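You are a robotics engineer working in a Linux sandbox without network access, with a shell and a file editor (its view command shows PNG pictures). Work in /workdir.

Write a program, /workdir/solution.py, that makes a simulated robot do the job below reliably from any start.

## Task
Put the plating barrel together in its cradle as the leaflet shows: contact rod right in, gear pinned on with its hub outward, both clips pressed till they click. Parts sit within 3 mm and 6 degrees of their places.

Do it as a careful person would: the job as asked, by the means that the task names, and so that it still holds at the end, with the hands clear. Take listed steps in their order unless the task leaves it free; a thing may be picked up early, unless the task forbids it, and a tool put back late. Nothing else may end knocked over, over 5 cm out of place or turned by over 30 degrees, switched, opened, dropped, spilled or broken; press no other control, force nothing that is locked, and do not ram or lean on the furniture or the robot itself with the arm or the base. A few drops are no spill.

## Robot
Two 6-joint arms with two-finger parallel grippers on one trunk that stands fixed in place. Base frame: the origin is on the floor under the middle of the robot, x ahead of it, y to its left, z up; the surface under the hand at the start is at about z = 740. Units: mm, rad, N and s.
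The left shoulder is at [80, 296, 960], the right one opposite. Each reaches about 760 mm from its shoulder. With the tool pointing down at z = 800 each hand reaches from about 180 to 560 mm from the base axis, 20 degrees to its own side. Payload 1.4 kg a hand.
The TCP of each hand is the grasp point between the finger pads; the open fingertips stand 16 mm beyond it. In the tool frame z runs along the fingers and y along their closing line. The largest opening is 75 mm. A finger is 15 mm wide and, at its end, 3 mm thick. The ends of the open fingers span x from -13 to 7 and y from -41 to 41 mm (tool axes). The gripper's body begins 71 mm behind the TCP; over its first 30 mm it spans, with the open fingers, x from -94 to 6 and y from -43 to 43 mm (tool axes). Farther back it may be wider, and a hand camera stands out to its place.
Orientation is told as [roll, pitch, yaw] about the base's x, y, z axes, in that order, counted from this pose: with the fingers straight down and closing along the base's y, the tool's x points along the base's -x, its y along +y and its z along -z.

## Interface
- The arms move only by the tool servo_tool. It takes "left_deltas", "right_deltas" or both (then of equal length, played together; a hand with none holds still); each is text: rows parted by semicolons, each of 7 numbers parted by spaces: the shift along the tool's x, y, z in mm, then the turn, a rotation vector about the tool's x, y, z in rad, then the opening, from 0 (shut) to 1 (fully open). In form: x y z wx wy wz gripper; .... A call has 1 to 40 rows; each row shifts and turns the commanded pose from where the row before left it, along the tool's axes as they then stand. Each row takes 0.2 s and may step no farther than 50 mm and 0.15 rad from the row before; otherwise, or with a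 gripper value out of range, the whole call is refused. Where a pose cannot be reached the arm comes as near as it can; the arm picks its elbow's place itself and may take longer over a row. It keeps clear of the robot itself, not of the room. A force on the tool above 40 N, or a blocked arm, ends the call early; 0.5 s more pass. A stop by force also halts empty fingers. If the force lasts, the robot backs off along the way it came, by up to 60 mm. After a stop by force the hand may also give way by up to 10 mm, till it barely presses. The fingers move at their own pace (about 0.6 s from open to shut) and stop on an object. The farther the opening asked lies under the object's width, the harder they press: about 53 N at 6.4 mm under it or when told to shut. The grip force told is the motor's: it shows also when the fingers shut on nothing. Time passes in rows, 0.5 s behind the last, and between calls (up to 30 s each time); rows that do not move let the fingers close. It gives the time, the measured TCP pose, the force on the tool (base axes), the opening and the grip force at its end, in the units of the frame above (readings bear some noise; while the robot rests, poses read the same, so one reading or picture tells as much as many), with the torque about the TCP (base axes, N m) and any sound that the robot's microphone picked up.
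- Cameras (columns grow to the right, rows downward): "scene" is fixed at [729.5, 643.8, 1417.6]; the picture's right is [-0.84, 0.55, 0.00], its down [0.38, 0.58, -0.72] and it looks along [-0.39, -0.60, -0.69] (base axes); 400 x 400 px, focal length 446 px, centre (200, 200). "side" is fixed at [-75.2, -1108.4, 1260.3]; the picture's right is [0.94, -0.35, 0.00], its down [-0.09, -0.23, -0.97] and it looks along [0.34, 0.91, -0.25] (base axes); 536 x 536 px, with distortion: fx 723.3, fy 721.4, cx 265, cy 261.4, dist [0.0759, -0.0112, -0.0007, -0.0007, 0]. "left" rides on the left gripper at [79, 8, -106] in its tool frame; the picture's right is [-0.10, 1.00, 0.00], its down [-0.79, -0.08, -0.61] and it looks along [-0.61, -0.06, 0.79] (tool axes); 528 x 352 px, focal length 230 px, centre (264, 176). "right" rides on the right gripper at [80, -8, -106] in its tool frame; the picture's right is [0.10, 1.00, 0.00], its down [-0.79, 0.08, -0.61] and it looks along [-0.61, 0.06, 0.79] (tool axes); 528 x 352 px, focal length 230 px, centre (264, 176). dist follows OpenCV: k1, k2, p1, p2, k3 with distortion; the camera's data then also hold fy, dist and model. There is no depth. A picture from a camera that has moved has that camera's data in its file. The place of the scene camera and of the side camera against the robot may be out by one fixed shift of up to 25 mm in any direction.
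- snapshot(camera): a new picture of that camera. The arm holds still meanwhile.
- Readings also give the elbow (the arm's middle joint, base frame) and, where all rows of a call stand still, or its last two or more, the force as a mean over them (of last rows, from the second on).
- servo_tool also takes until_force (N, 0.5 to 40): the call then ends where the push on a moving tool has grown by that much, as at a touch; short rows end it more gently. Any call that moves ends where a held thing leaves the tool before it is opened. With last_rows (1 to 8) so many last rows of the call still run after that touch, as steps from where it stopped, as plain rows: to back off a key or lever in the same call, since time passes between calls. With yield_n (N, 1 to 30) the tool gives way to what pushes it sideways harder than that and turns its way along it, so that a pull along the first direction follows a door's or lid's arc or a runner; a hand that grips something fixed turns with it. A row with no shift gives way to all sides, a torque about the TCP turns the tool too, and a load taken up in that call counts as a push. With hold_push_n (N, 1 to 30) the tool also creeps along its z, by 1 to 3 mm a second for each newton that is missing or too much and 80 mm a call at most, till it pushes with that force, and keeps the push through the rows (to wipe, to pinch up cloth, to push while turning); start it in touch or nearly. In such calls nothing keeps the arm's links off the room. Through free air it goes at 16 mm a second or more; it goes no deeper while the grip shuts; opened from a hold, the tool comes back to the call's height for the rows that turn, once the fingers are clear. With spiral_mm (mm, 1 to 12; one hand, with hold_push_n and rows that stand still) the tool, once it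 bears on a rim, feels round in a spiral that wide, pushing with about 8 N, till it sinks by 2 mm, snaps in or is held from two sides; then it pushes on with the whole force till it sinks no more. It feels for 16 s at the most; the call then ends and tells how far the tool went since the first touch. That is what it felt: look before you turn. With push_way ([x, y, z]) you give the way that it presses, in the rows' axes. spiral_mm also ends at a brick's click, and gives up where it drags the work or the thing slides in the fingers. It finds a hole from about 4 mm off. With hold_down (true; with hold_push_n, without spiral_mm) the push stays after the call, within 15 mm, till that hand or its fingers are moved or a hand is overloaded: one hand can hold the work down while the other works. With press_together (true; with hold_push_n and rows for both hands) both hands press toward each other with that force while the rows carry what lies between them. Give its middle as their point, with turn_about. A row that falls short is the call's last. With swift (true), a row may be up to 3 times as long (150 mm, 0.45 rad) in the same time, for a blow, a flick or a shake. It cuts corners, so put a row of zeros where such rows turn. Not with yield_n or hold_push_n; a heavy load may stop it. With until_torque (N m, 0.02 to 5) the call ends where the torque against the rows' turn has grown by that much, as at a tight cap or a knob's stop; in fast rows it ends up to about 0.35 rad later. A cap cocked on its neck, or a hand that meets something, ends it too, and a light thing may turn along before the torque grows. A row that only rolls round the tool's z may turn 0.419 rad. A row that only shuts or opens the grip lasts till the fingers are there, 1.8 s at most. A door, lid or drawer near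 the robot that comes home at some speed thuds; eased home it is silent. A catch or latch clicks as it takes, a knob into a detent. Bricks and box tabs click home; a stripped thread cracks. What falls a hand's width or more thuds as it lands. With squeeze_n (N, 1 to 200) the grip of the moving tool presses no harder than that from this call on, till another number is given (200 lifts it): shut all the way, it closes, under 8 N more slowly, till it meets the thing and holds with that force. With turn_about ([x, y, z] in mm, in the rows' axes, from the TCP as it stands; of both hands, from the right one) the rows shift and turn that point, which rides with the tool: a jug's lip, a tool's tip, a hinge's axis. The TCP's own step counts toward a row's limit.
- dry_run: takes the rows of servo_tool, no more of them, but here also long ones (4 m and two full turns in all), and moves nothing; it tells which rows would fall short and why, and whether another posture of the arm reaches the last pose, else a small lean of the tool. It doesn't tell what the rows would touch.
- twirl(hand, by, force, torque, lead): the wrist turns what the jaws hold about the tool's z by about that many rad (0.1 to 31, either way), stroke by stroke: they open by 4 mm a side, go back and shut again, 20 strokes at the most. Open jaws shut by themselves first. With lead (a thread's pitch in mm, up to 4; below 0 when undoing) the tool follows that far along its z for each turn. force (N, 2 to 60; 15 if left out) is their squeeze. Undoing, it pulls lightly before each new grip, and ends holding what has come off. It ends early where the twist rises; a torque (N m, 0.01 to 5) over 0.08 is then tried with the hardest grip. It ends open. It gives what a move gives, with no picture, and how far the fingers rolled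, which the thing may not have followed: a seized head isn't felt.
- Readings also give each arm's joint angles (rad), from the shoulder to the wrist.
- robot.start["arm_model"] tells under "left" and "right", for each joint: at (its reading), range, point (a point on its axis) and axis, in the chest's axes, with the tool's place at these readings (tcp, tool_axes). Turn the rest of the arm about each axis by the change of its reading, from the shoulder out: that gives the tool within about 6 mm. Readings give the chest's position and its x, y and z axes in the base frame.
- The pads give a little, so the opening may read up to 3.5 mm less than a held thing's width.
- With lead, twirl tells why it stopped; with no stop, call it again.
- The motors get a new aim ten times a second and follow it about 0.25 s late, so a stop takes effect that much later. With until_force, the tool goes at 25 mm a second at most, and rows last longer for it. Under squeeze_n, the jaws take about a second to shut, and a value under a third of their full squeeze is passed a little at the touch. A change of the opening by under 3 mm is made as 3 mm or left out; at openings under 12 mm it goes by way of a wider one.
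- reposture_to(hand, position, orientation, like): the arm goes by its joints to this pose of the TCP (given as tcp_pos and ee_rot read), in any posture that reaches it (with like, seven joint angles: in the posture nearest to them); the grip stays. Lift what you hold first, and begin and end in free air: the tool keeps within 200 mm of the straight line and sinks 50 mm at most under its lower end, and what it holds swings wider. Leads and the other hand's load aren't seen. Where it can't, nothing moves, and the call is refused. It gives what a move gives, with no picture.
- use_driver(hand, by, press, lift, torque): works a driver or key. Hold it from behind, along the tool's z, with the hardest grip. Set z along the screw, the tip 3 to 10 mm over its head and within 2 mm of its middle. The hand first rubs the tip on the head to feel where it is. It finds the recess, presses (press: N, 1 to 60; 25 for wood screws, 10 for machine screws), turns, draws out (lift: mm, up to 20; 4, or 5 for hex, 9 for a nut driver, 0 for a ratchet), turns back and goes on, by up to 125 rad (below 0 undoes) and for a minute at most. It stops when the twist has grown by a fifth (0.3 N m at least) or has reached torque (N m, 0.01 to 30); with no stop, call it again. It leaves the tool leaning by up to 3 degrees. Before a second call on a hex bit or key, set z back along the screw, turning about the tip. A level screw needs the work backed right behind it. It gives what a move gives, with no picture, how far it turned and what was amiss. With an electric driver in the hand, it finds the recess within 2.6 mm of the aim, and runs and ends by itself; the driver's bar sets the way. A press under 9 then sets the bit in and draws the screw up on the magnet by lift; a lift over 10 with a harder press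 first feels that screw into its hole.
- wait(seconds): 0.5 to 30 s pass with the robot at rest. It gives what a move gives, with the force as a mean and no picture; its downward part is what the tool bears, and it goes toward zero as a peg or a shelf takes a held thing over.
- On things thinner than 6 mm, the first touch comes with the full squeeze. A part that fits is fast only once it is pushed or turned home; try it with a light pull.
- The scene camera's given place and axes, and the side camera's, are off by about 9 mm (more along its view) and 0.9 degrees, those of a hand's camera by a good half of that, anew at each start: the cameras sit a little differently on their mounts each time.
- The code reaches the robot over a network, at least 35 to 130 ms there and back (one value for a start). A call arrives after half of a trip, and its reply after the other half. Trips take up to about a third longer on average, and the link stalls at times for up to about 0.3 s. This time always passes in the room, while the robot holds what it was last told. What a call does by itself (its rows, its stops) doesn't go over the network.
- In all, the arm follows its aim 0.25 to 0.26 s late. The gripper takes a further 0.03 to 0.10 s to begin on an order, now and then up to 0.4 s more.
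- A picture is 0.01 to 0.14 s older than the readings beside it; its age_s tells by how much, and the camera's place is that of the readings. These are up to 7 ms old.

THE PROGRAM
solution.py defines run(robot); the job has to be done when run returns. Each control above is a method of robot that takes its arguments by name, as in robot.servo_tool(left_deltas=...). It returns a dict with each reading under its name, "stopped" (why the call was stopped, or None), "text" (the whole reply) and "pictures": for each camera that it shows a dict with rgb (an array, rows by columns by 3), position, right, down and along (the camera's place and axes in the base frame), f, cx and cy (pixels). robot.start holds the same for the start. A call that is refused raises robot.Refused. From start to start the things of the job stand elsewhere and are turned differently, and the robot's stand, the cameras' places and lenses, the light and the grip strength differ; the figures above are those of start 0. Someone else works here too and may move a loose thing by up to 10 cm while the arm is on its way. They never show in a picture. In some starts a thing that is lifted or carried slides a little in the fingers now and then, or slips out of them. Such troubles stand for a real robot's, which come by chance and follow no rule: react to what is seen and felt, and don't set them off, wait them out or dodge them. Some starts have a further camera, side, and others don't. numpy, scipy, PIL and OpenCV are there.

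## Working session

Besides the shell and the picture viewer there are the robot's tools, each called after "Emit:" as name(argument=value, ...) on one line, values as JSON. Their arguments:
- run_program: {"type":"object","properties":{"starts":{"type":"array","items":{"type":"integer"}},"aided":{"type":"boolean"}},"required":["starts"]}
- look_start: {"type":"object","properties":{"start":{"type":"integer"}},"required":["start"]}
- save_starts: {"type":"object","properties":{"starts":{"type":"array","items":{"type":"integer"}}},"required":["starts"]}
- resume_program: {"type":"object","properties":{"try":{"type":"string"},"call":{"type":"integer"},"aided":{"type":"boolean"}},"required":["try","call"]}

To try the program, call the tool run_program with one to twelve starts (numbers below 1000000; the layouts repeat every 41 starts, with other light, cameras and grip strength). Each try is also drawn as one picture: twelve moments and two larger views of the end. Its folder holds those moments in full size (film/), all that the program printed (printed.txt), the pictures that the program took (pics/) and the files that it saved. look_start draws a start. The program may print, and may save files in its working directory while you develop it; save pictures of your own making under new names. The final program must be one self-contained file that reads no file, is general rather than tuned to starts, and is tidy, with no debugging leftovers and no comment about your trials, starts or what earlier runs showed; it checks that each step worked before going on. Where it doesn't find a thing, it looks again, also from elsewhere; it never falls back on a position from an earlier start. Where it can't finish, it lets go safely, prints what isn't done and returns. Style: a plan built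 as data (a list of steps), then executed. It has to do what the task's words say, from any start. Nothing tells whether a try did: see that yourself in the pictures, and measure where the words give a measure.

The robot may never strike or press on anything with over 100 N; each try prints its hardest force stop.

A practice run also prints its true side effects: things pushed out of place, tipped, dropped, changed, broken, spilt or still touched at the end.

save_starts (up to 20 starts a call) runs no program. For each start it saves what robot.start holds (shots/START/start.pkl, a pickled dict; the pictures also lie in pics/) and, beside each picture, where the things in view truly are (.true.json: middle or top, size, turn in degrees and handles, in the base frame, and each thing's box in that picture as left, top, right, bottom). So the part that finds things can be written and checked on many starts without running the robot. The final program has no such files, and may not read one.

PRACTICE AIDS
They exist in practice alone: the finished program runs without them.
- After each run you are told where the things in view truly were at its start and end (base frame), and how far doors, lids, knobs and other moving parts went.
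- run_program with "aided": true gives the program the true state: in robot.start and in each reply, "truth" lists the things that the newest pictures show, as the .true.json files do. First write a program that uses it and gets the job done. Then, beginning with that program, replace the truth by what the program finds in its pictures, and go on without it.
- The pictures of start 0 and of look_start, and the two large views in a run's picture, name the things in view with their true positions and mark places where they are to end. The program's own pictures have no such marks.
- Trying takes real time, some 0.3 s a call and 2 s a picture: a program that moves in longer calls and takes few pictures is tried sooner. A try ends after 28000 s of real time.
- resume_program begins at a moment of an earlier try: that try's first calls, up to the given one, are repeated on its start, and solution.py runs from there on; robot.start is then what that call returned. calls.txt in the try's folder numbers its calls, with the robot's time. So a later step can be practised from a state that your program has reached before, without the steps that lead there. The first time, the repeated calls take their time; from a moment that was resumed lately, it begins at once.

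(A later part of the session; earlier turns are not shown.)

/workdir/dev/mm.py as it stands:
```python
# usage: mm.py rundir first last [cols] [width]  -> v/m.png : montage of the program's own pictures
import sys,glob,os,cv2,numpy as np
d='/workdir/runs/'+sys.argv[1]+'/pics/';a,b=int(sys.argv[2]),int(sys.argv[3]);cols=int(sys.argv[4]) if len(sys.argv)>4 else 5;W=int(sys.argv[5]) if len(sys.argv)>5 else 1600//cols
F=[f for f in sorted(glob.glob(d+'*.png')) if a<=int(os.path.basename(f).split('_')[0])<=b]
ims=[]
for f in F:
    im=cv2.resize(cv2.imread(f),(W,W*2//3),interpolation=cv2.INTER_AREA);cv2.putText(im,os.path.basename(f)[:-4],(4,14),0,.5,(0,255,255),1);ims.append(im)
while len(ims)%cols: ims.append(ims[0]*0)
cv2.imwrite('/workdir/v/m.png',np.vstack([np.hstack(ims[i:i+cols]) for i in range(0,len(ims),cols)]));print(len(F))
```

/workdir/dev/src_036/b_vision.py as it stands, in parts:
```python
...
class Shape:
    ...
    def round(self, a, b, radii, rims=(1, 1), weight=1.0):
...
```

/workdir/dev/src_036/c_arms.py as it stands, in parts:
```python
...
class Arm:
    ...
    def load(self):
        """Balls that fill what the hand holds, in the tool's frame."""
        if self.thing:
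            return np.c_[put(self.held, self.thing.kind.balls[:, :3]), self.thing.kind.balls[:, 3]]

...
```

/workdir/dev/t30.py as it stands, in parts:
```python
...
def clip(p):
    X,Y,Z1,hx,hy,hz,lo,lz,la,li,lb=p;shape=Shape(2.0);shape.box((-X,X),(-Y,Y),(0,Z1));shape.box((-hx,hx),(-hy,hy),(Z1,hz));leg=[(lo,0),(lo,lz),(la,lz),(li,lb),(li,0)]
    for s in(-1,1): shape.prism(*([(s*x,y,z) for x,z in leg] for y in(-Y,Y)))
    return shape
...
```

View /workdir/runs/036_start2070/film.png

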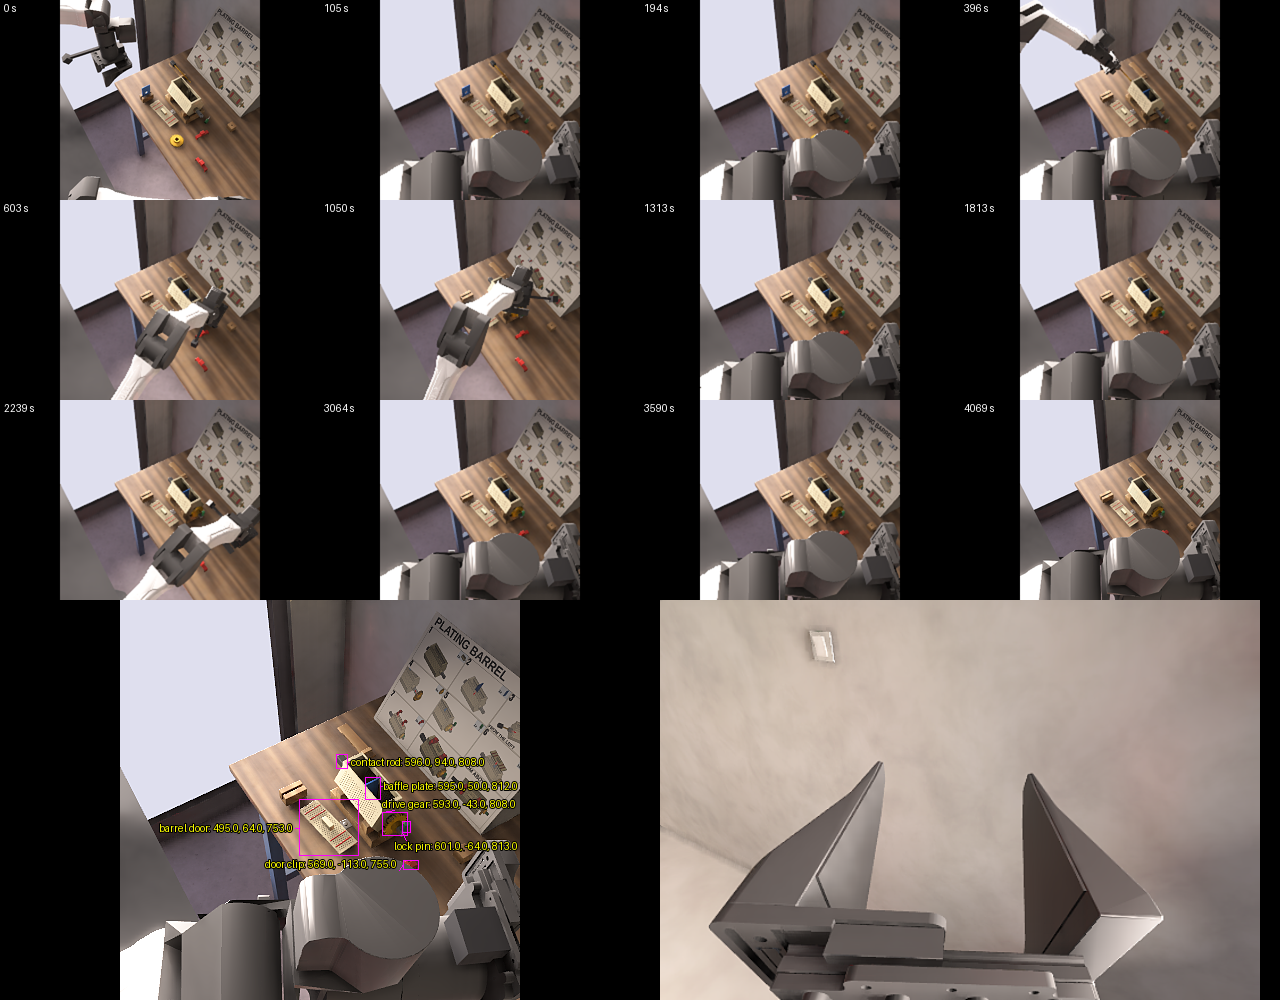

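```bash
cd /workdir; awk '$2>560 && $2<1400' runs/036_start2070/calls.txt | awk '{printf "%s:%s:%s ", $1,$2,substr($4,1,2)}'; echo; python dev/mm.py 036_start2070 330 470 6
```

```text
272:571.6:se 273:573.1:se 274:574.1:se 275:575.1:se 276:576.0:se 277:577.0:se 278:578.0:se 279:579.1:se 280:583.1:se 281:585.1:se 282:590.6:se 283:590.7:sn 284:601.3:se 285:601.3:sn 286:603.0:se 287:604.0:se 288:605.0:se 289:605.9:se 290:606.9:se 291:607.9:se 292:608.8:se 293:610.0:se 294:612.0:se 295:618.3:se 296:618.3:sn 297:620.0:se 298:621.1:se 299:622.0:se 300:623.0:se 301:624.0:se 302:625.0:se 303:625.9:se 304:626.9:se 305:627.9:se 306:628.9:se 307:629.9:se 308:631.0:se 309:633.1:se 310:636.5:se 311:636.7:sn 312:651.2:se 313:655.4:se 314:655.5:sn 315:657.3:se 316:658.2:se 317:659.2:se 318:660.1:se 319:661.1:se 320:662.1:se 321:663.1:se 322:664.2:se 323:666.2:se 324:675.0:se 325:675.9:se 326:677.3:se 327:678.2:se 328:678.3:sn 329:684.5:se 330:684.5:sn 331:688.1:se 332:688.2:sn 333:697.0:se 334:697.0:sn 335:699.5:se 336:699.5:sn 337:705.9:se 338:707.0:se 339:708.0:se 340:708.9:se 341:709.9:se 342:710.9:se 343:711.9:se 344:712.8:se 345:713.8:se 346:714.8:se 347:716.1:se 348:717.1:se 349:718.1:se 350:719.0:se 351:720.2:se 352:721.2:se 353:722.2:se 354:723.1:se 355:724.1:se 356:725.1:se 357:726.0:se 358:727.0:se 359:728.0:se 360:729.2:se 361:730.9:se 362:733.4:se 363:733.5:sn 364:737.7:se 365:737.8:sn 366:740.5:se 367:740.6:sn 368:743.5:se 369:743.6:sn 370:746.5:se 371:746.6:sn 372:749.4:se 373:749.4:sn 374:751.2:wa 375:758.0:se 376:758.0:sn 377:767.9:se 378:769.7:se 379:769.7:sn 380:776.0:se 381:780.9:se 382:780.9:sn 383:787.5:se 384:787.5:sn 385:793.5:se 386:793.5:sn 387:803.6:se 388:807.2:se 389:807.2:sn 390:813.1:se 391:821.1:se 392:821.2:sn 393:825.2:se 394:825.3:sn 395:833.9:se 396:840.8:se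 397:840.8:sn 398:843.9:se 399:844.0:sn 400:852.8:se 401:858.8:se 402:858.9:sn 403:863.6:se 404:863.7:sn 405:867.8:se 406:867.9:sn 407:872.3:se 408:872.3:sn 409:876.6:se 410:876.7:sn 411:884.2:se 412:891.5:se 413:891.5:sn 414:900.4:se 415:907.2:se 416:907.3:sn 417:911.1:se 418:911.2:sn 419:914.4:se 420:914.5:sn 421:917.9:se 422:918.0:sn 423:921.9:se 424:922.0:sn 425:926.8:se 426:926.8:sn 427:930.3:se 428:930.3:sn 429:940.7:se 430:940.8:sn 431:944.8:se 432:944.8:sn 433:949.6:se 434:949.7:sn 435:957.4:se 436:962.6:se 437:962.7:sn 438:969.0:se 439:974.5:se 440:974.5:sn 441:980.9:se 442:987.0:se 443:987.0:sn 444:994.2:se 445:994.3:sn 446:1005.6:se 447:1011.0:se 448:1011.1:sn 449:1015.4:se 450:1015.4:sn 451:1021.9:se 452:1022.0:sn 453:1030.3:se 454:1035.8:se 455:1035.9:sn 456:1042.4:se 457:1050.2:se 458:1050.3:sn 459:1059.8:se 460:1067.0:se 461:1067.0:sn 462:1075.2:se 463:1083.0:se 464:1083.1:sn 465:1087.5:se 466:1087.6:sn 467:1095.9:se 468:1096.0:sn 469:1100.3:se 470:1100.4:sn 471:1104.3:se 472:1104.4:sn 473:1114.9:se 474:1121.6:se 475:1121.7:sn 476:1128.0:se 477:1128.1:sn 478:1138.3:se 479:1139.5:se 480:1139.5:sn 481:1143.8:se 482:1143.9:sn 483:1146.4:wa 484:1149.3:se 485:1149.3:sn 486:1157.2:se 487:1163.4:se 488:1163.5:sn 489:1169.6:se 490:1176.0:se 491:1176.1:sn 492:1183.4:se 493:1189.2:se 494:1189.3:sn 495:1196.6:se 496:1196.7:sn 497:1207.5:se 498:1208.2:se 499:1214.0:se 500:1214.1:sn 501:1219.0:se 502:1219.0:sn 503:1222.8:se 504:1222.9:sn 505:1227.1:se 506:1227.1:sn 507:1230.4:se 508:1230.4:sn 509:1234.4:se 510:1234.5:sn 511:1237.3:se 512:1237.4:sn 513:1241.3:se 514:1241.4:sn 515:1252.3:se 516:1254.0:se 517:1254.1:sn 518:1258.4:se 519:1258.5:sn 520:1267.7:se 521:1273.0:se 522:1273.0:sn 523:1279.3:se 524:1287.1:se 525:1287.2:sn 526:1297.0:se 527:1304.0:se 528:1304.1:sn 529:1312.6:se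 530:1320.3:se 531:1320.4:sn 532:1324.1:se 533:1324.2:sn 534:1329.0:se 535:1329.1:sn 536:1333.3:se 537:1333.3:sn 538:1337.3:se 539:1337.4:sn 540:1341.9:se 541:1342.0:sn 542:1346.2:se 543:1346.2:sn 544:1351.5:se 545:1351.6:sn 546:1361.7:se 547:1366.5:se 548:1366.5:sn 549:1370.0:se 550:1370.0:sn 551:1373.8:se 552:1373.8:sn 553:1378.7:se 554:1378.7:sn 555:1384.0:se 556:1384.0:sn 557:1389.3:se 558:1389.4:sn 559:1397.1:se 
34
```

View /workdir/v/m.png

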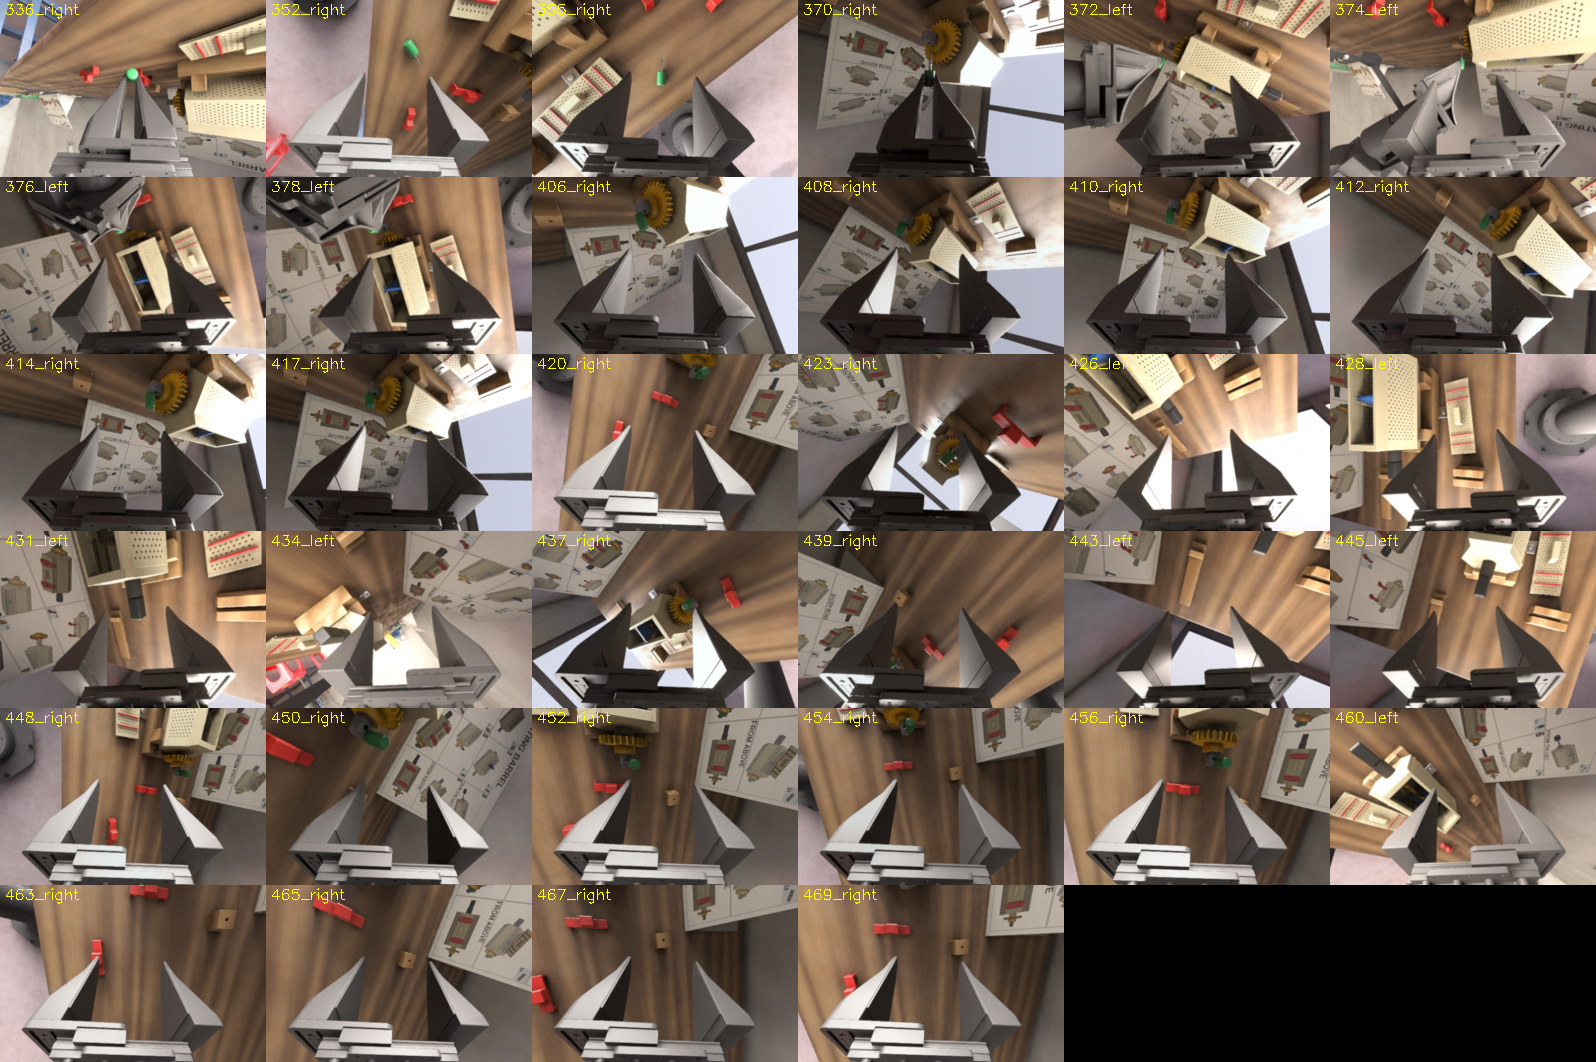

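```bash
cd /workdir; python - <<'EOF'
import cv2,numpy as np
d='runs/036_start2070/pics/'
L=[('355_right',(264,150)),('370_right',(262,120)),('372_left',(190,125)),('374_left',(250,115)),('376_left',(240,110)),('378_left',(215,105)),('406_right',(225,70)),('408_right',(225,95)),('410_right',(225,70)),('414_right',(250,85)),('452_right',(190,100)),('456_right',(305,100))]
ims=[]
for n,(x,y) in L:
    im=cv2.imread(d+n+'.png');x0=max(0,x-50);y0=max(0,y-50);c=im[y0:y0+100,x0:x0+100]
    c=np.clip((c/255.)**0.7*255,0,255).astype(np.uint8)
    c=cv2.resize(c,(390,390),interpolation=cv2.INTER_CUBIC);cv2.putText(c,n,(4,16),0,.6,(0,255,255),1);ims.append(c)
cv2.imwrite('v/m.png',np.vstack([np.hstack(ims[i:i+4]) for i in range(0,12,4)]))
EOF
cat src/d_shapes.py | sed -n 1,144p
```

```text
# ---------------------------------------------------------------- the shapes of the hand and of the parts

def gripper_shape(side, width):
    """The fingers' edges as the hand's own camera sees them, and the solids that block its sight."""
    shape = Shape(2.5)

    def on(finger, points):
        points = np.array(points, float) * [1, finger, 1] + [0, finger * width / 2, 0]
        return put(twist([1.4, 0, -1.8, 0.0073, -0.0037, 0]), points) * [1, side, 1]

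    for finger in (-1, 1):
        shape.path(on(finger, [(5.1, 2.4, 15.8), (6, 6.7, -12), (6.2, 20.1, -44.5)]))
        shape.path(on(finger, [(0, 0.4, 18), (-7.9, 0.6, 18.4), (-19.3, 0.4, 4.9), (-50.2, 2.4, -29.7)]))
        waist = list(corners((6, -34.5), (0.3, 6.7), (-12,)))
        shape.solid(on(finger, waist + list(corners((6, -8), (0, 2.4), (18,)))))
        shape.solid(on(finger, waist + [(6, 25, -53), (-60, 2, -40)] + list(corners((6, -80), (3, 24), (-61,)))))
    shape.solid(on(1, corners((6.4, -45), (-36, 25), (-61.5, -74))))
    shape.solid(corners((0.7, -87), (-45, 45), (-70, -100)))
    shape.solid(corners((-8, -80), (-36, 36), (-100, -260)))
    for finger, line in ((-1, [(3.7, 26.2, -53.3), (6.1, 24, -60.2)]), (-1, [(3, 24.3, -60.8), (-40, 24.3, -60.7)]),
                         (1, [(4.5, 23.3, -52), (4.1, 23.5, -67)]), (1, [(-3.3, 24.6, -68.1), (-38.7, 24.6, -68.2)]),
                         (1, [(6.3, -30, -63.1), (6.5, -11, -63.3)]), (1, [(2.4, -36.1, -63.7), (1.8, -35.7, -70.4)])):
        shape.path(on(finger, line))
    shape.path(on(1, [(-1.7, -20.3 - width / 2, -69.1), (-1.5, 0.7 - width / 2, -69.4)]))
    return shape


def nominal_mount(side):
    right, along = np.array([-0.0973 * side, 0.9953, 0]), np.array([-0.609, -0.0595 * side, 0.791])
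    return frame(np.c_[right, np.cross(along, right), along], (79.5, 7.7 * side, -106.4))


def drum_shape():
    """Origin on the axis, in the middle of the body; the bush points along y."""
    shape = Shape(4.0)
    section = [(-23.1, -40), (23.1, -40), (46.2, 0), (25, 36.7), (25, 52), (-25, 52), (-25, 36.7), (-46.2, 0)]
    for s in (-1, 1):
        flank = [(21, -40), (23.1, -40), (46.2, 0), (25, 36.7), (21, 36.7)]
        shape.solid([(s * x, y, z) for x, z in flank for y in (-73, 73)])
        shape.solid([(x, s * y, z) for x, z in section if z < 50 for y in (65, 73)])
        shape.box((s * 21, s * 25), (-73, 73), (30, 52), 0)
        shape.box((-25, 25), (s * 65, s * 73), (30, 52), 0)
    shape.box((-23, 23), (-73, 73), (-40, -37), 0)
    ends = [np.array([(x, y, z) for x, z in section]) for y in (-73, 73)]
    for end in ends:
        shape.path(end, shut=True)
    for k, edge in enumerate(zip(*ends)):
        shape.path(edge, 0.3 if k in (3, 6) else 1)
    shape.path([(-21, -65, 52), (21, -65, 52), (21, 65, 52), (-21, 65, 52)], shut=True)
    shape.step = 2.5
    shape.round((0, 73, 0), (0, 95, 0), (11, 11))
    shape.ring((0, 95, 0), EY, 3.5)
    shape.round((0, -73, 0), (0, -85, 0), (11, 11), (0, 0.5), 0.5)
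    shape.box((-6, 6), (-119, -85), (-6, 6))
    shape.ring((0, -111.5, 6), EZ, 2.5)
    shape.box((-48, 48), (-84, 84), (-68, -42), 0)
    for y in (-1, 1):
        shape.box((-30, 30), (y * 74, y * 84), (-45, -26), 0)
        for x in (-1, 1):
            shape.box((x * 24, x * 46), (y * 40, y * 64), (-45, -16), 0)
    return shape


def baffle_shape():
    """Origin in the middle of the hole."""
    shape = Shape(3.0)
    shape.box((-20.2, 20.2), (-1.7, 1.7), (-40.4, 40.4))
    for y in (-1.7, 1.7):
        shape.ring((0, y, 0), EY, 6.45)
    return shape


def rod_shape():
    """Origin where the shaft leaves the head; the head points along y."""
    shape = Shape(3.0)
    shape.round((0, 0, 0), (0, -131, 0), (3, 3), (0.5, 0), 0.7)
    shape.round((0, -131, 0), (0, -137, 0), (3, 1.2), (0, 1))
    shape.soft_box((-9, 9), (0, 30), (-9, 9), 2.2, 2)
    return shape


def gear_shape():
    """Origin in the middle of the flat face; the hub points along z."""
    shape = Shape(2.0)
    shape.round((0, 0, 0), (0, 0, 7.9), (28, 28), (0, 0), 0)
    shape.round((0, 0, 8), (0, 0, 18), (13, 13), (0.5, 1))
    for z in (0, 18):
        shape.path([(-6.4, -6.4, z), (6.4, -6.4, z), (6.4, 6.4, z), (-6.4, 6.4, z)], 2, True)
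    for z, weight in ((8, 0.5), (0, 0.25)):
        tooth = [(25, -1.9, z), (29, -0.87, z), (29, 0.87, z), (25, 1.9, z)]
        shape.path(put(spin(2, np.arange(28) * np.pi / 14), tooth).reshape(-1, 3), weight, True)
    return shape


def pin_shape():
    """Origin where the shank leaves the head; the head points along z."""
    shape = Shape(1.5)
    shape.round((0, 0, 0), (0, 0, 19), (6.4, 6.4))
    shape.round((0, 0, 0), (0, 0, -19.3), (1.6, 1.6), (0, 0), 0.9)
    shape.round((0, 0, -19.3), (0, 0, -22.3), (1.6, 0.6), (0, 0.5), 0.9)
    return shape


RIBS = (-54.5, -35.5, 35.5, 54.5)


def door_shape():
    """Origin in the middle of the plate's underside."""
    shape = Shape(4.0)
    shape.box((-24.8, 24.8), (-72.6, 72.6), (0.3, 4.2))
    shape.box((-5.7, 5.7), (-15.9, 15.9), (4.2, 19.5), 0.5)
    shape.box((-20, 20), (-64, 64), (-6, 0.3), 0.3)
    for y in RIBS:
        shape.box((-21.9, 21.9), (y - 1.4, y + 1.4), (4.2, 6.2), 0.8)
    return shape


def clip_shape():
    """Origin in the middle of the bridge's underside."""
    shape = Shape(2.0)
    shape.box((-28.6, 28.6), (-6.9, 6.9), (0, 3.8))
    shape.box((-7.9, 7.9), (-6.8, 6.8), (3.8, 17.4))
    leg = [(28.7, 0), (28.7, -13.4), (27.1, -13.4), (25.3, -9.9), (25.3, 0)]
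    for s in (-1, 1):
        shape.prism(*([(s * x, y, z) for x, z in leg] for y in (-6.9, 6.9)))
    return shape


def blocks(*boxes):
    shape = Shape(4.0)
    for box in boxes:
        shape.box(*box, 0)
    return shape


def leaflet_shape():
    """Origin on the table, in the middle of the lower edge; the board leans back along x."""
    shape = Shape(8.0)
    face = [(0, -210, 2), (0, 210, 2), (185, 210, 265), (185, -210, 265)]
    shape.path(face, shut=True)
    shape.solid(face + list(corners((0, 200), (-210, 210), (0,))) + [(200, y, 265) for y in (-210, 210)])
    return shape
```

View /workdir/v/m.png

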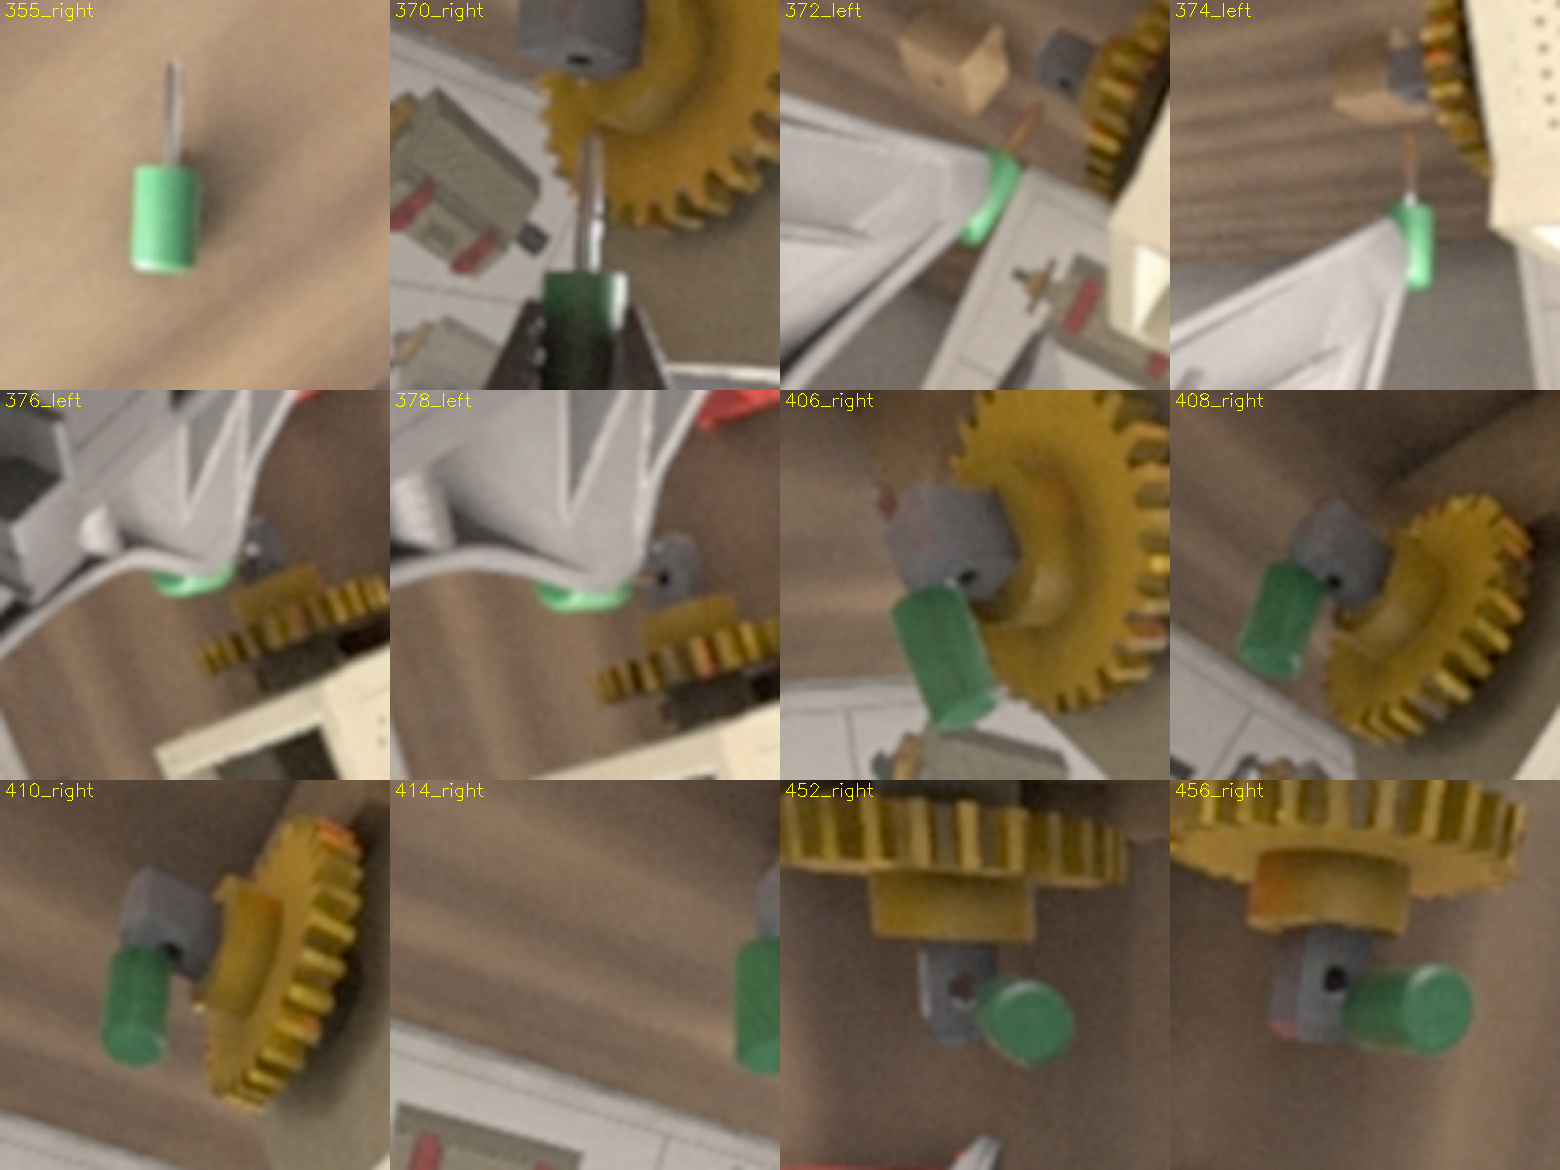

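```bash
cd /workdir; for n in 355_right 370_right 372_left 374_left 376_left 378_left 406_right; do python - <<EOF
import json,numpy as np
j=json.load(open('runs/036_start2070/pics/$n.json'));print('$n',{k:np.round(v,2).tolist() for k,v in j.items() if k in('position','right','down','along')})
EOF
done; grep -l "STEP 3" runs/03[0-5]_*/trace.txt | while read f; do awk -v f=$f '/STEP 3/{p=1} /STEP 4/{p=0} p&&/choose/{c=$4" "$5" "$7" lean "$11} p&&/measured/{m=m" "$4$5$6$7$8} p&&/ watch /{w=w" W"$(NF-2)$(NF-1)$NF} p&&/advance False/{a++} END{print substr(f,6,14),c,m,w,"held-up",a+0}' $f; done
```

```text
355_right {'position': [447.4, -44.0, 941.3], 'right': [-0.6, -0.79, 0.07], 'down': [-0.8, 0.6, 0.01], 'along': [-0.05, -0.05, -1.0]}
370_right {'position': [496.5, -166.0, 864.2], 'right': [-0.72, 0.69, -0.07], 'down': [-0.04, 0.06, 1.0], 'along': [0.69, 0.73, -0.01]}
372_left {'position': [405.3, 33.8, 959.3], 'right': [-0.17, 0.88, -0.45], 'down': [0.38, 0.48, 0.79], 'along': [0.91, -0.03, -0.42]}
374_left {'position': [401.4, 74.7, 918.9], 'right': [0.53, 0.84, -0.13], 'down': [0.09, 0.09, 0.99], 'along': [0.84, -0.54, -0.03]}
376_left {'position': [493.0, -22.8, 1058.7], 'right': [-0.86, 0.35, -0.37], 'down': [0.25, 0.92, 0.3], 'along': [0.44, 0.16, -0.88]}
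378_left {'position': [495.4, -19.0, 1031.6], 'right': [-0.91, 0.24, -0.34], 'down': [0.16, 0.95, 0.25], 'along': [0.38, 0.17, -0.91]}
406_right {'position': [479.4, -157.7, 885.8], 'right': [-0.57, 0.74, 0.37], 'down': [0.25, -0.27, 0.93], 'along': [0.78, 0.62, -0.04]}
030_start256/t left direct 1.1 lean 48  TrueERR[-0.6-0.20.9]  held-up 1
030_start266/t right direct 0.6 lean -18  TrueERR[0.60.2-0.9]  held-up 0
030_start50/tr right direct 2.0 lean 31  TrueERR[0.2-0.41.4]  held-up 0
030_start62/tr right direct 0.5 lean -18  TrueERR[0.91.3-0.3]  held-up 0
030_start78/tr right direct 1.7 lean 36  FalseERR[0.2-2.0-4.6]  W[0.0-0.5-0.5] held-up 0
030_start79/tr right direct 1.7 lean 30  TrueERR[0.4-0.7-0.4]  held-up 0
030_start80/tr right direct 0.6 lean 24  TrueERR[-0.4-1.2-1.0]  held-up 0
030_start83/tr right direct 0.6 lean 36  TrueERR[-0.4-0.7-0.4]  held-up 0
030_start84/tr right direct 1.7 lean 30  TrueERR[0.1-0.2-0.7]  held-up 0
030_start85/tr right direct 1.7 lean 36  TrueERR[0.20.6-2.5]  held-up 0
032_start1230/ right direct 1.7 lean 36  TrueERR[-0.10.4-2.7]  held-up 0
032_start1233/ right direct 1.7 lean 36  TrueERR[-0.60.5-2.1]  held-up 0
032_start1234/ right direct 1.3 lean 36  TrueERR[-0.6-0.30.3]  held-up 0
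032_start1239/ right direct 1.7 lean 36  TrueERR[-0.8-0.5-0.1]  held-up 0
032_start1240/ right direct 0.9 lean 42  FalseERR[-0.4-4.8-1.1]  W[-1.2-0.20.0] held-up 0
032_start1241/ right direct 1.7 lean 36  TrueERR[0.1-0.2-1.6]  held-up 0
032_start1242/ right direct 1.7 lean 30  TrueERR[0.0-0.1-0.7]  held-up 0
032_start1243/ right direct 1.1 lean 36  TrueERR[0.3-0.8-0.1]  held-up 0
032_start1245/ right direct 1.5 lean 36  FalseERR[0.40.7-6.4]  W[0.10.5-0.7] held-up 0
032_start1246/ right direct 1.7 lean 36  TrueERR[-0.31.0-3.2]  held-up 0
032_start1247/ right direct 1.7 lean 36  TrueERR[-0.0-0.4-1.1]  held-up 0
032_start1248/ right direct 1.8 lean 36  TrueERR[-0.20.3-2.3]  held-up 0
033_start1250/ right direct 0.6 lean -18  TrueERR[0.30.9-0.0]  held-up 0
033_start1251/ right direct 0.3 lean -18  TrueERR[0.71.5-0.9]  held-up 0
033_start1253/ right direct 1.7 lean 36  TrueERR[0.8-0.2-1.5]  held-up 1
033_start1254/ right direct 1.7 lean 30  TrueERR[0.2-0.2-0.3]  held-up 0
033_start1255/ right direct 1.7 lean 36  TrueERR[0.61.2-1.9]  held-up 0
033_start1257/ left direct 1.4 lean 36  TrueERR[-0.1-0.2-0.9]  held-up 0
033_start1258/ right direct 1.7 lean 36  FalseERR[2.1-4.90.3]  W[-0.40.2-0.8] held-up 0
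033_start1259/ right direct 1.7 lean 36  TrueERR[0.40.5-1.1]  held-up 0
033_start1260/ right direct 1.7 lean 36  TrueERR[0.6-0.41.2]  held-up 0
033_start1261/ right direct 1.7 lean 36  TrueERR[0.3-0.50.8]  held-up 0
033_start1262/ right direct 1.6 lean 36  TrueERR[0.40.1-1.9]  held-up 0
033_start1263/ right direct 1.7 lean 30  TrueERR[1.0-1.50.2]  held-up 0
035_start1255/ right direct 0.7 lean 30  TrueERR[0.7-0.5-0.7]  held-up 0
035_start1263/ right direct 1.7 lean 30  TrueERR[0.4-0.50.7]  held-up 2
035_start1264/ right direct 1.8 lean 36  TrueERR[0.8-0.5-0.8]  held-up 0
035_start1266/ right direct 0.6 lean 48  TrueERR[0.4-0.71.0]  held-up 0
035_start1267/ right direct 1.7 lean 36  TrueERR[0.6-0.3-0.8]  held-up 0
035_start1268/ right direct 1.4 lean 30  TrueERR[-0.72.8-0.0]  held-up 0
035_start1269/ right direct 0.7 lean 24  TrueERR[0.6-0.7-0.7]  held-up 0
035_start1281/ right direct 0.0 lean 42  TrueERR[-0.32.5-6.2]  held-up 0
035_start1286/ right direct 1.5 lean 36  FalseERR[0.01.0-6.0]  W[0.6-0.00.1] held-up 0
035_start1291/ right direct 0.4 lean -18  TrueERR[1.36.8-0.3]  held-up 0
035_start1305/ right direct 1.7 lean 36  TrueERR[-0.1-0.6-0.2]  held-up 0
```

```bash
cd /workdir; cat src/f_sight.py; sed -n 150,261p src/b_vision.py
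```

```text
# ---------------------------------------------------------------- looking

BLURS = (2.5, 1.5, 1, 0.7, 0.5)
FAINT, FAIR = 0.1, 0.24    # marks for a part that is worth a closer look, and for one that counts as seen


class Sight:
    """A picture of a hand camera, with the posture in which it was taken.

    Covers are what blocks the camera's sight: (shape, view, growth) each.
    """

    def __init__(self, arm, data):
        self.arm, self.posture, self.width = arm, arm.posture, arm.width
        self.picture = Picture(data)
        self.gripper = gripper_shape(arm.side, arm.width)
        self.drum = None

    @property
    def camera(self):
        return self.arm.frames(self.posture)[-1] @ self.arm.mount

    def covers(self, things=(), grow=1.0):
        """The hand and other things, (shape, pose) each."""
        back = inv(self.camera)
        return [(self.gripper, inv(self.arm.mount), 1.5)] + [(shape, back @ pose, grow) for shape, pose in things]

    def shows(self, points, covers):
        return self.picture.open_to(put(inv(self.camera), points), covers)

    def distance(self, point):
        return np.linalg.norm(point - self.camera[:3, 3])

    def on_level(self, pixels, height):
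        """Where the pixels' rays come down to this height."""
        camera = self.camera
        rays = self.picture.rays(pixels) @ camera[:3, :3].T
        return camera[:3, 3] + rays * ((height - camera[2, 3]) / np.minimum(rays[:, 2:], -1e-3))

    def fit(self, shape, pose, covers, prior, reach, blurs=BLURS, rate=None):
        """Fit a shape that may lie up to reach mm from the pose. The fit's pose is a view."""
        view = inv(self.camera) @ pose
        guesses = [view]
        if reach:
            middle = put(view, bound(np.vstack(shape.hulls))[:3])
            spread = 2.5 if reach > 8 else 1.5
            step = np.linalg.norm(middle) / self.picture.focal * spread
            across = np.arange(-np.ceil(reach / step), np.ceil(reach / step) + 1) * step
            rolls = np.linspace(-1, 1, 5) * reach / 500 if reach > 8 else [0]
            x, y, z, roll = combos(across, across, (-0.35 * reach, 0, 0.35 * reach), rolls)
            moves = shift(np.c_[x, y, 0 * x] + np.outer(z, unit(middle))) @ about(middle, spin(2, roll))
            guesses += self.picture.search(shape, view, moves, covers, spread, 4)
        return max((Fit(shape, self.picture, covers, guess, view, prior, blurs) for guess in guesses),
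                   key=rate or (lambda fit: fit.quality * min(1, fit.amount / 100) ** 0.5))

    def tinted(self, kind, marks):
        """Which of a part's marks, given in the camera's frame, have their tint."""
        groups = np.split(self.picture.project(marks), len(kind.tints), -2)
        return np.concatenate([self.picture.at(self.picture.tinted(tint, self.arm.cast), pixels)
                               for tint, pixels in zip(kind.tints, groups)], -1)

    def paint(self, kind, view, covers):
        """The share of a part's marks that have its tint, and the share of them that is in sight."""
        marks = put(view, kind.marks)
        seen = self.picture.open_to(marks, covers)
        due, found = (each.reshape(len(kind.tints), -1).sum(1) for each in (seen, seen & self.tinted(kind, marks)))
        return found.sum() / max(1, due.sum()) * all(found[due > 8]), seen.mean()

    def rate(self, kind, fit, covers):
        """How sure the fit of a part is that may be largely hidden."""
        return fit.quality * min(1, 0.4 + self.paint(kind, fit.pose, covers)[0]) * min(1, fit.amount / 25)

    def judge(self, kind, pose, covers, reach=0, height=0.8, tilt=0.012, blurs=BLURS):
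        """Fit a part that lies near the pose, about as high and as level; gives how sure that is, and the pose."""
        prior = turned(sure(8, 8, height, tilt, tilt, 0.15), shift(-put(pose, kind.middle)) @ pose)
        fit = self.fit(kind.shape, pose, covers, prior, reach, blurs, lambda each: self.rate(kind, each, covers)
                       * (1 - 0.2 * np.tanh(gap(self.camera @ each.pose, pose)[0] / 8)))
        paint, seen = self.paint(kind, fit.pose, covers)
        return fit.quality * min(1, 0.25 + paint) * min(1, seen / 0.7) * min(1, fit.amount / 15), self.camera @ fit.pose

    def propped(self, kind, mark, pose, covers):
        """The judgement of a fallen part, or a clearly better one in which it leans on something."""
        if kind.falls:
            other, leaning = self.judge(kind, pose, covers, 0, 12, 0.3, (6, 6, 4, 4, *BLURS))
            if other > 1.25 * mark and put(leaning, np.vstack(kind.shape.hulls))[:, 2].min() > TABLE - 4:
                return other / 1.25, leaning
        return mark, pose

    def find_again(self, thing, covers, reach):
        judged = self.judge(thing.kind, thing.pose, covers, reach)
        return self.propped(thing.kind, *judged, covers) if thing.upset else judged

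    def tell_apart(self, kind, pose, covers):
        """Of a part's pose and those in which it looks much the same, the one that suits the picture best."""
        def merit(mark, pose):
            _, pixels, normals, weights = self.picture.outline(kind.shape, inv(self.camera) @ pose, covers)
            return 0.3 * mark + self.picture.agreement(pixels, normals, weights, 1.5) if len(pixels) else 0

        judged = [self.judge(kind, pose @ twin, covers) for twin in [HERE, *kind.twins]]
        merits = [merit(*each) for each in judged]
        return pose if max(merits) < merits[0] + 0.01 else judged[np.argmax(merits)][1]

    def leads(self, kind, covers):
        """The pixels of patches that have the kind's tint and might be a part of it."""
        rows, columns = np.nonzero(self.picture.tinted(kind.tints[0], self.arm.cast)[::2, ::2])
        points = self.on_level(2.0 * np.c_[columns, rows], TABLE + put(kind.rests[0], kind.anchor)[2])
        rays = points - self.camera[:3, 3]
        good = (np.linalg.norm(rays, axis=1) < 480) & (unit(rays)[:, 2] < -0.42)
        good[good] = self.shows(points[good], covers)
        rows, columns, points = rows[good], columns[good], points[good]
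        mask = np.zeros(self.picture.size[::-1] // 2, np.uint8)
        mask[rows, columns] = 1
        labels = cv2.connectedComponents(cv2.dilate(mask, np.ones((3, 3), np.uint8)))[1][rows, columns]
        found = []
        for label in np.unique(labels):
            some = labels == label
            area = some.sum() * (2 * self.distance(points[some].mean(0)) / self.picture.focal) ** 2
            if some.sum() > 3 and 0.01 < area / kind.size ** 2 < 1.5:
                found.append(2.0 * np.c_[columns[some], rows[some]])
        return sorted(found, key=len, reverse=True)[:4]

    def explains(self, kind, pose, patch):
        """The share of a patch that a part in this pose would fill."""
        grain = self.distance(pose[:3, 3]) / self.picture.focal
        back = inv(pose) @ self.camera
        return kind.shape.hides(back[:3, 3], put(back, 2000 * self.picture.rays(patch)), 2 * grain).mean()

    def recognise(self, kind, rest, patch, covers, upset=False):
        """Try a part in every turn around a patch; gives the best judgement."""
        picture, back = self.picture, inv(self.camera)
        anchor = put(rest, kind.anchor)
        spot = self.on_level(patch.mean(0)[None], TABLE + anchor[2])[0]
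        grain = self.distance(spot) / picture.focal
        step = max(kind.size / 40, 1.5 * grain)
        spread = 1.5 if step < 2 * grain else 2.5 if step < 3.5 * grain else 4
        across = np.arange(-np.ceil(0.27 * kind.size / step), np.ceil(0.27 * kind.size / step) + 1) * step
        slides = np.c_[tuple(combos(across, across, [0]))]
        moves = (slides @ back[:3, :3].T).astype(np.float32)[:, None]
        alike = ((rest @ kind.turns @ inv(rest))[:, 2, 2] > 0.999).sum()
        tries = []
        for yaw in np.arange(0, 2 * np.pi / alike, min(0.2, 2.5 * step / kind.size)):
            pose = shift(spot) @ spin(2, yaw) @ shift(-anchor) @ rest
            points, _, normals, weights = picture.outline(kind.shape, back @ pose, covers)
            if len(points) > 10:
                paint = self.tinted(kind, put(back @ pose, kind.marks) + moves).mean(1)
                likely = np.argsort(-paint)[:250]
                few = slice(None, None, 1 + len(points) // 100)
                pixels = picture.project(put(back @ pose, points[few]).astype(np.float32) + moves[likely])
                marks = picture.agreement(pixels, normals[few], weights[few], spread) * (0.25 + paint[likely])
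                tries.append((marks.max(), shift(slides[likely[marks.argmax()]]) @ pose))
        tries.sort(key=lambda each: -each[0])
        judged = [self.judge(kind, pose, covers) for _, pose in tries[:8]]
        judged += [self.propped(kind, *each, covers) for each in judged[:4] if upset]
        return max(((mark * min(1, self.explains(kind, pose, patch) / 0.9) ** 2, pose) for mark, pose in judged),
                   key=lambda each: each[0], default=(0, None))

    def smoothed(self, blur):
        return cv2.GaussianBlur(self.rgb.astype(np.float32), (0, 0), blur)

    @property
    @lru_cache(10)
    def linear(self):
        return cv2.GaussianBlur((self.rgb.astype(np.float32) / 255 + 0.05) ** self.GAMMA, (0, 0), 0.6)

    @property
    @lru_cache(2)
    def chroma(self):
        red, green, blue = np.log(self.smoothed(0.7) + 8).transpose(2, 0, 1)
        return np.dstack([red - green, green - blue])

    @lru_cache(8)
    def tinted(self, tint, cast):
        """Where the picture has this tint; cast is the chroma that this camera gives the drum's cream."""
        return TINTS[tint](*(self.chroma - cast).transpose(2, 0, 1))

    def at(self, image, pixels):
        column, row = np.moveaxis(np.clip(np.round(pixels).astype(int), 0, self.size - 1), -1, 0)
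        return image[row, column]

    @lru_cache(4)
    def edge_maps(self, spread):
        """For eight directions: how much of such an edge lies near each pixel."""
        smooth = self.smoothed(0.85)
        gain = 0.25 / np.sqrt(20 + smooth.mean(2, keepdims=True))
        gx, gy = cv2.Sobel(smooth, -1, 1, 0) * gain, cv2.Sobel(smooth, -1, 0, 1) * gain
        xx, xy, yy = (gx * gx).sum(2), (gx * gy).sum(2), (gy * gy).sum(2)
        disc = cv2.getStructuringElement(cv2.MORPH_ELLIPSE, (2 * int(spread) + 1,) * 2)
        maps = []
        for angle in np.arange(8) * np.pi / 8:
            c, s = float(np.cos(angle)), float(np.sin(angle))
            power = c * c * xx + 2 * c * s * xy + s * s * yy
            edge = (power / (xx + yy + 1e-6)) ** 6 * power / (power + 3)
            maps.append((255 * cv2.GaussianBlur(cv2.dilate(edge, disc), (0, 0), 0.6 * spread)).round().astype(np.uint8))
        return np.array(maps)

    def agreement(self, pixels, normals, weights, spread):
        """How well each of many placings of an outline lies on the picture's edges."""
        direction = np.round(np.arctan2(normals[:, 1], normals[:, 0]) * 8 / np.pi).astype(int) % 8
        at = np.round(pixels).astype(int)
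        inside = ((at >= 0) & (at < self.size)).all(-1)
        found = self.edge_maps(spread)[direction, at[..., 1] * inside, at[..., 0] * inside]
        return np.where(inside, found, 25).astype(np.float32) @ weights / (255 * weights.sum())

    def crossings(self, pixels, normals, reach):
        """The steps in colour along each normal: where they lie and how clear they are."""
        along = np.arange(-reach - 1, reach + 1.01, 0.5)
        lines = pixels[:, None] + along[:, None] * normals[:, None]
        beside = (normals[:, ::-1] * [1, -1])[:, None]
        light = sum(cv2.remap(self.linear, (lines + k * beside).astype(np.float32), None, cv2.INTER_LINEAR,
                              borderMode=cv2.BORDER_REPLICATE) for k in (-1, 0, 1)) / 3
        step = np.linalg.norm(light[:, 2:] - light[:, :-2], axis=2)
        a, b, c = step[:, :-2], step[:, 1:-1], step[:, 2:]
        peak = (b > a) & (b >= c)
        shown = 255 * light ** (1 / self.GAMMA)
        height = peak * 0.6 * np.linalg.norm(shown[:, 4:] - shown[:, :-4], axis=2) / np.sqrt(8 + shown[:, 2:-2].mean(2))
        clear = height ** 2 / (height ** 2 + 1) * np.minimum(1, height / (0.5 * height.max(1, keepdims=True) + 1e-9))
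        return along[2:-2] + 0.25 * peak * (a - c) / np.minimum(a - 2 * b + c, -1e-9), clear

    def search(self, shape, view, moves, covers=(), spread=1.5, keep=3):
        """The views that suit best among those made by these moves in the camera's frame."""
        points, _, normals, weights = self.outline(shape, view, covers)
        if len(points) < 6:
            return []
        few = slice(None, None, 1 + len(points) // 160)
        points = put(view, points[few]).astype(np.float32)
        marks = np.concatenate([self.agreement(self.project(put(some, points)), normals[few], weights[few], spread)
                                for some in np.array_split(moves, 1 + len(moves) // 2000)])
        middles = self.project(put(moves, points.mean(0)[None])[:, 0])
        found = []
        for _ in range(keep):
            best = marks.argmax()
            found.append(moves[best] @ view)
            marks[np.abs(middles - middles[best]).max(1) < 2 * spread] = -1
        return found


class Fit:
    """A shape's view, fitted to the edges in a picture (or in a list of pictures that share it)."""

    SWELL = 0.3    # by so many pixels blur may swell a shape, which then seems nearer than it is

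    def __init__(self, shape, pictures, covers, guess, expected, prior, blurs):
        self.pose, self.information, self.quality, self.amount = guess, np.zeros((6, 6)), 0.0, 0.0
        pictures = pictures if isinstance(pictures, list) else [pictures]
        for blur in blurs:
            points, pixels, normals, weights = pictures[0].outline(shape, self.pose, covers)
            if len(points) < 6:
                self.quality = 0.0
                return
            found = [picture.crossings(pixels, normals, max(2.5, np.ceil(2 * blur))) for picture in pictures]
            places, clear = map(np.concatenate, zip(*found))
            slopes = np.tile(pictures[0].slopes(self.pose, points, normals), (len(pictures), 1))
            weights = np.tile(weights, len(pictures))
            off, move, rows = untwist(inv(expected) @ self.pose), np.zeros(6), np.arange(len(weights))
            ray = np.r_[unit(points.mean(0) - inv(self.pose)[:3, 3]), 0, 0, 0]
            haze = np.outer(ray, ray) * self.SWELL ** 2 * weights.sum() / (weights @ (slopes @ ray) ** 2 + 1e-9)
            for _ in range(3):
                match = clear / (1 + ((places - (slopes @ move)[:, None]) / blur) ** 2) ** 2
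                best = match.argmax(1)
                trust = weights * match[rows, best] / (0.25 + blur ** 2 / 2)
                pulls = slopes.T * trust
                pulls = np.linalg.solve(np.eye(6) + pulls @ slopes @ haze, pulls)
                self.information = pulls @ slopes
                move = np.linalg.solve(self.information + prior, pulls @ places[rows, best] - prior @ off)
            self.pose = self.pose @ twist(move)
            self.amount = weights.sum()
            self.quality = weights @ match[rows, best] / self.amount
```

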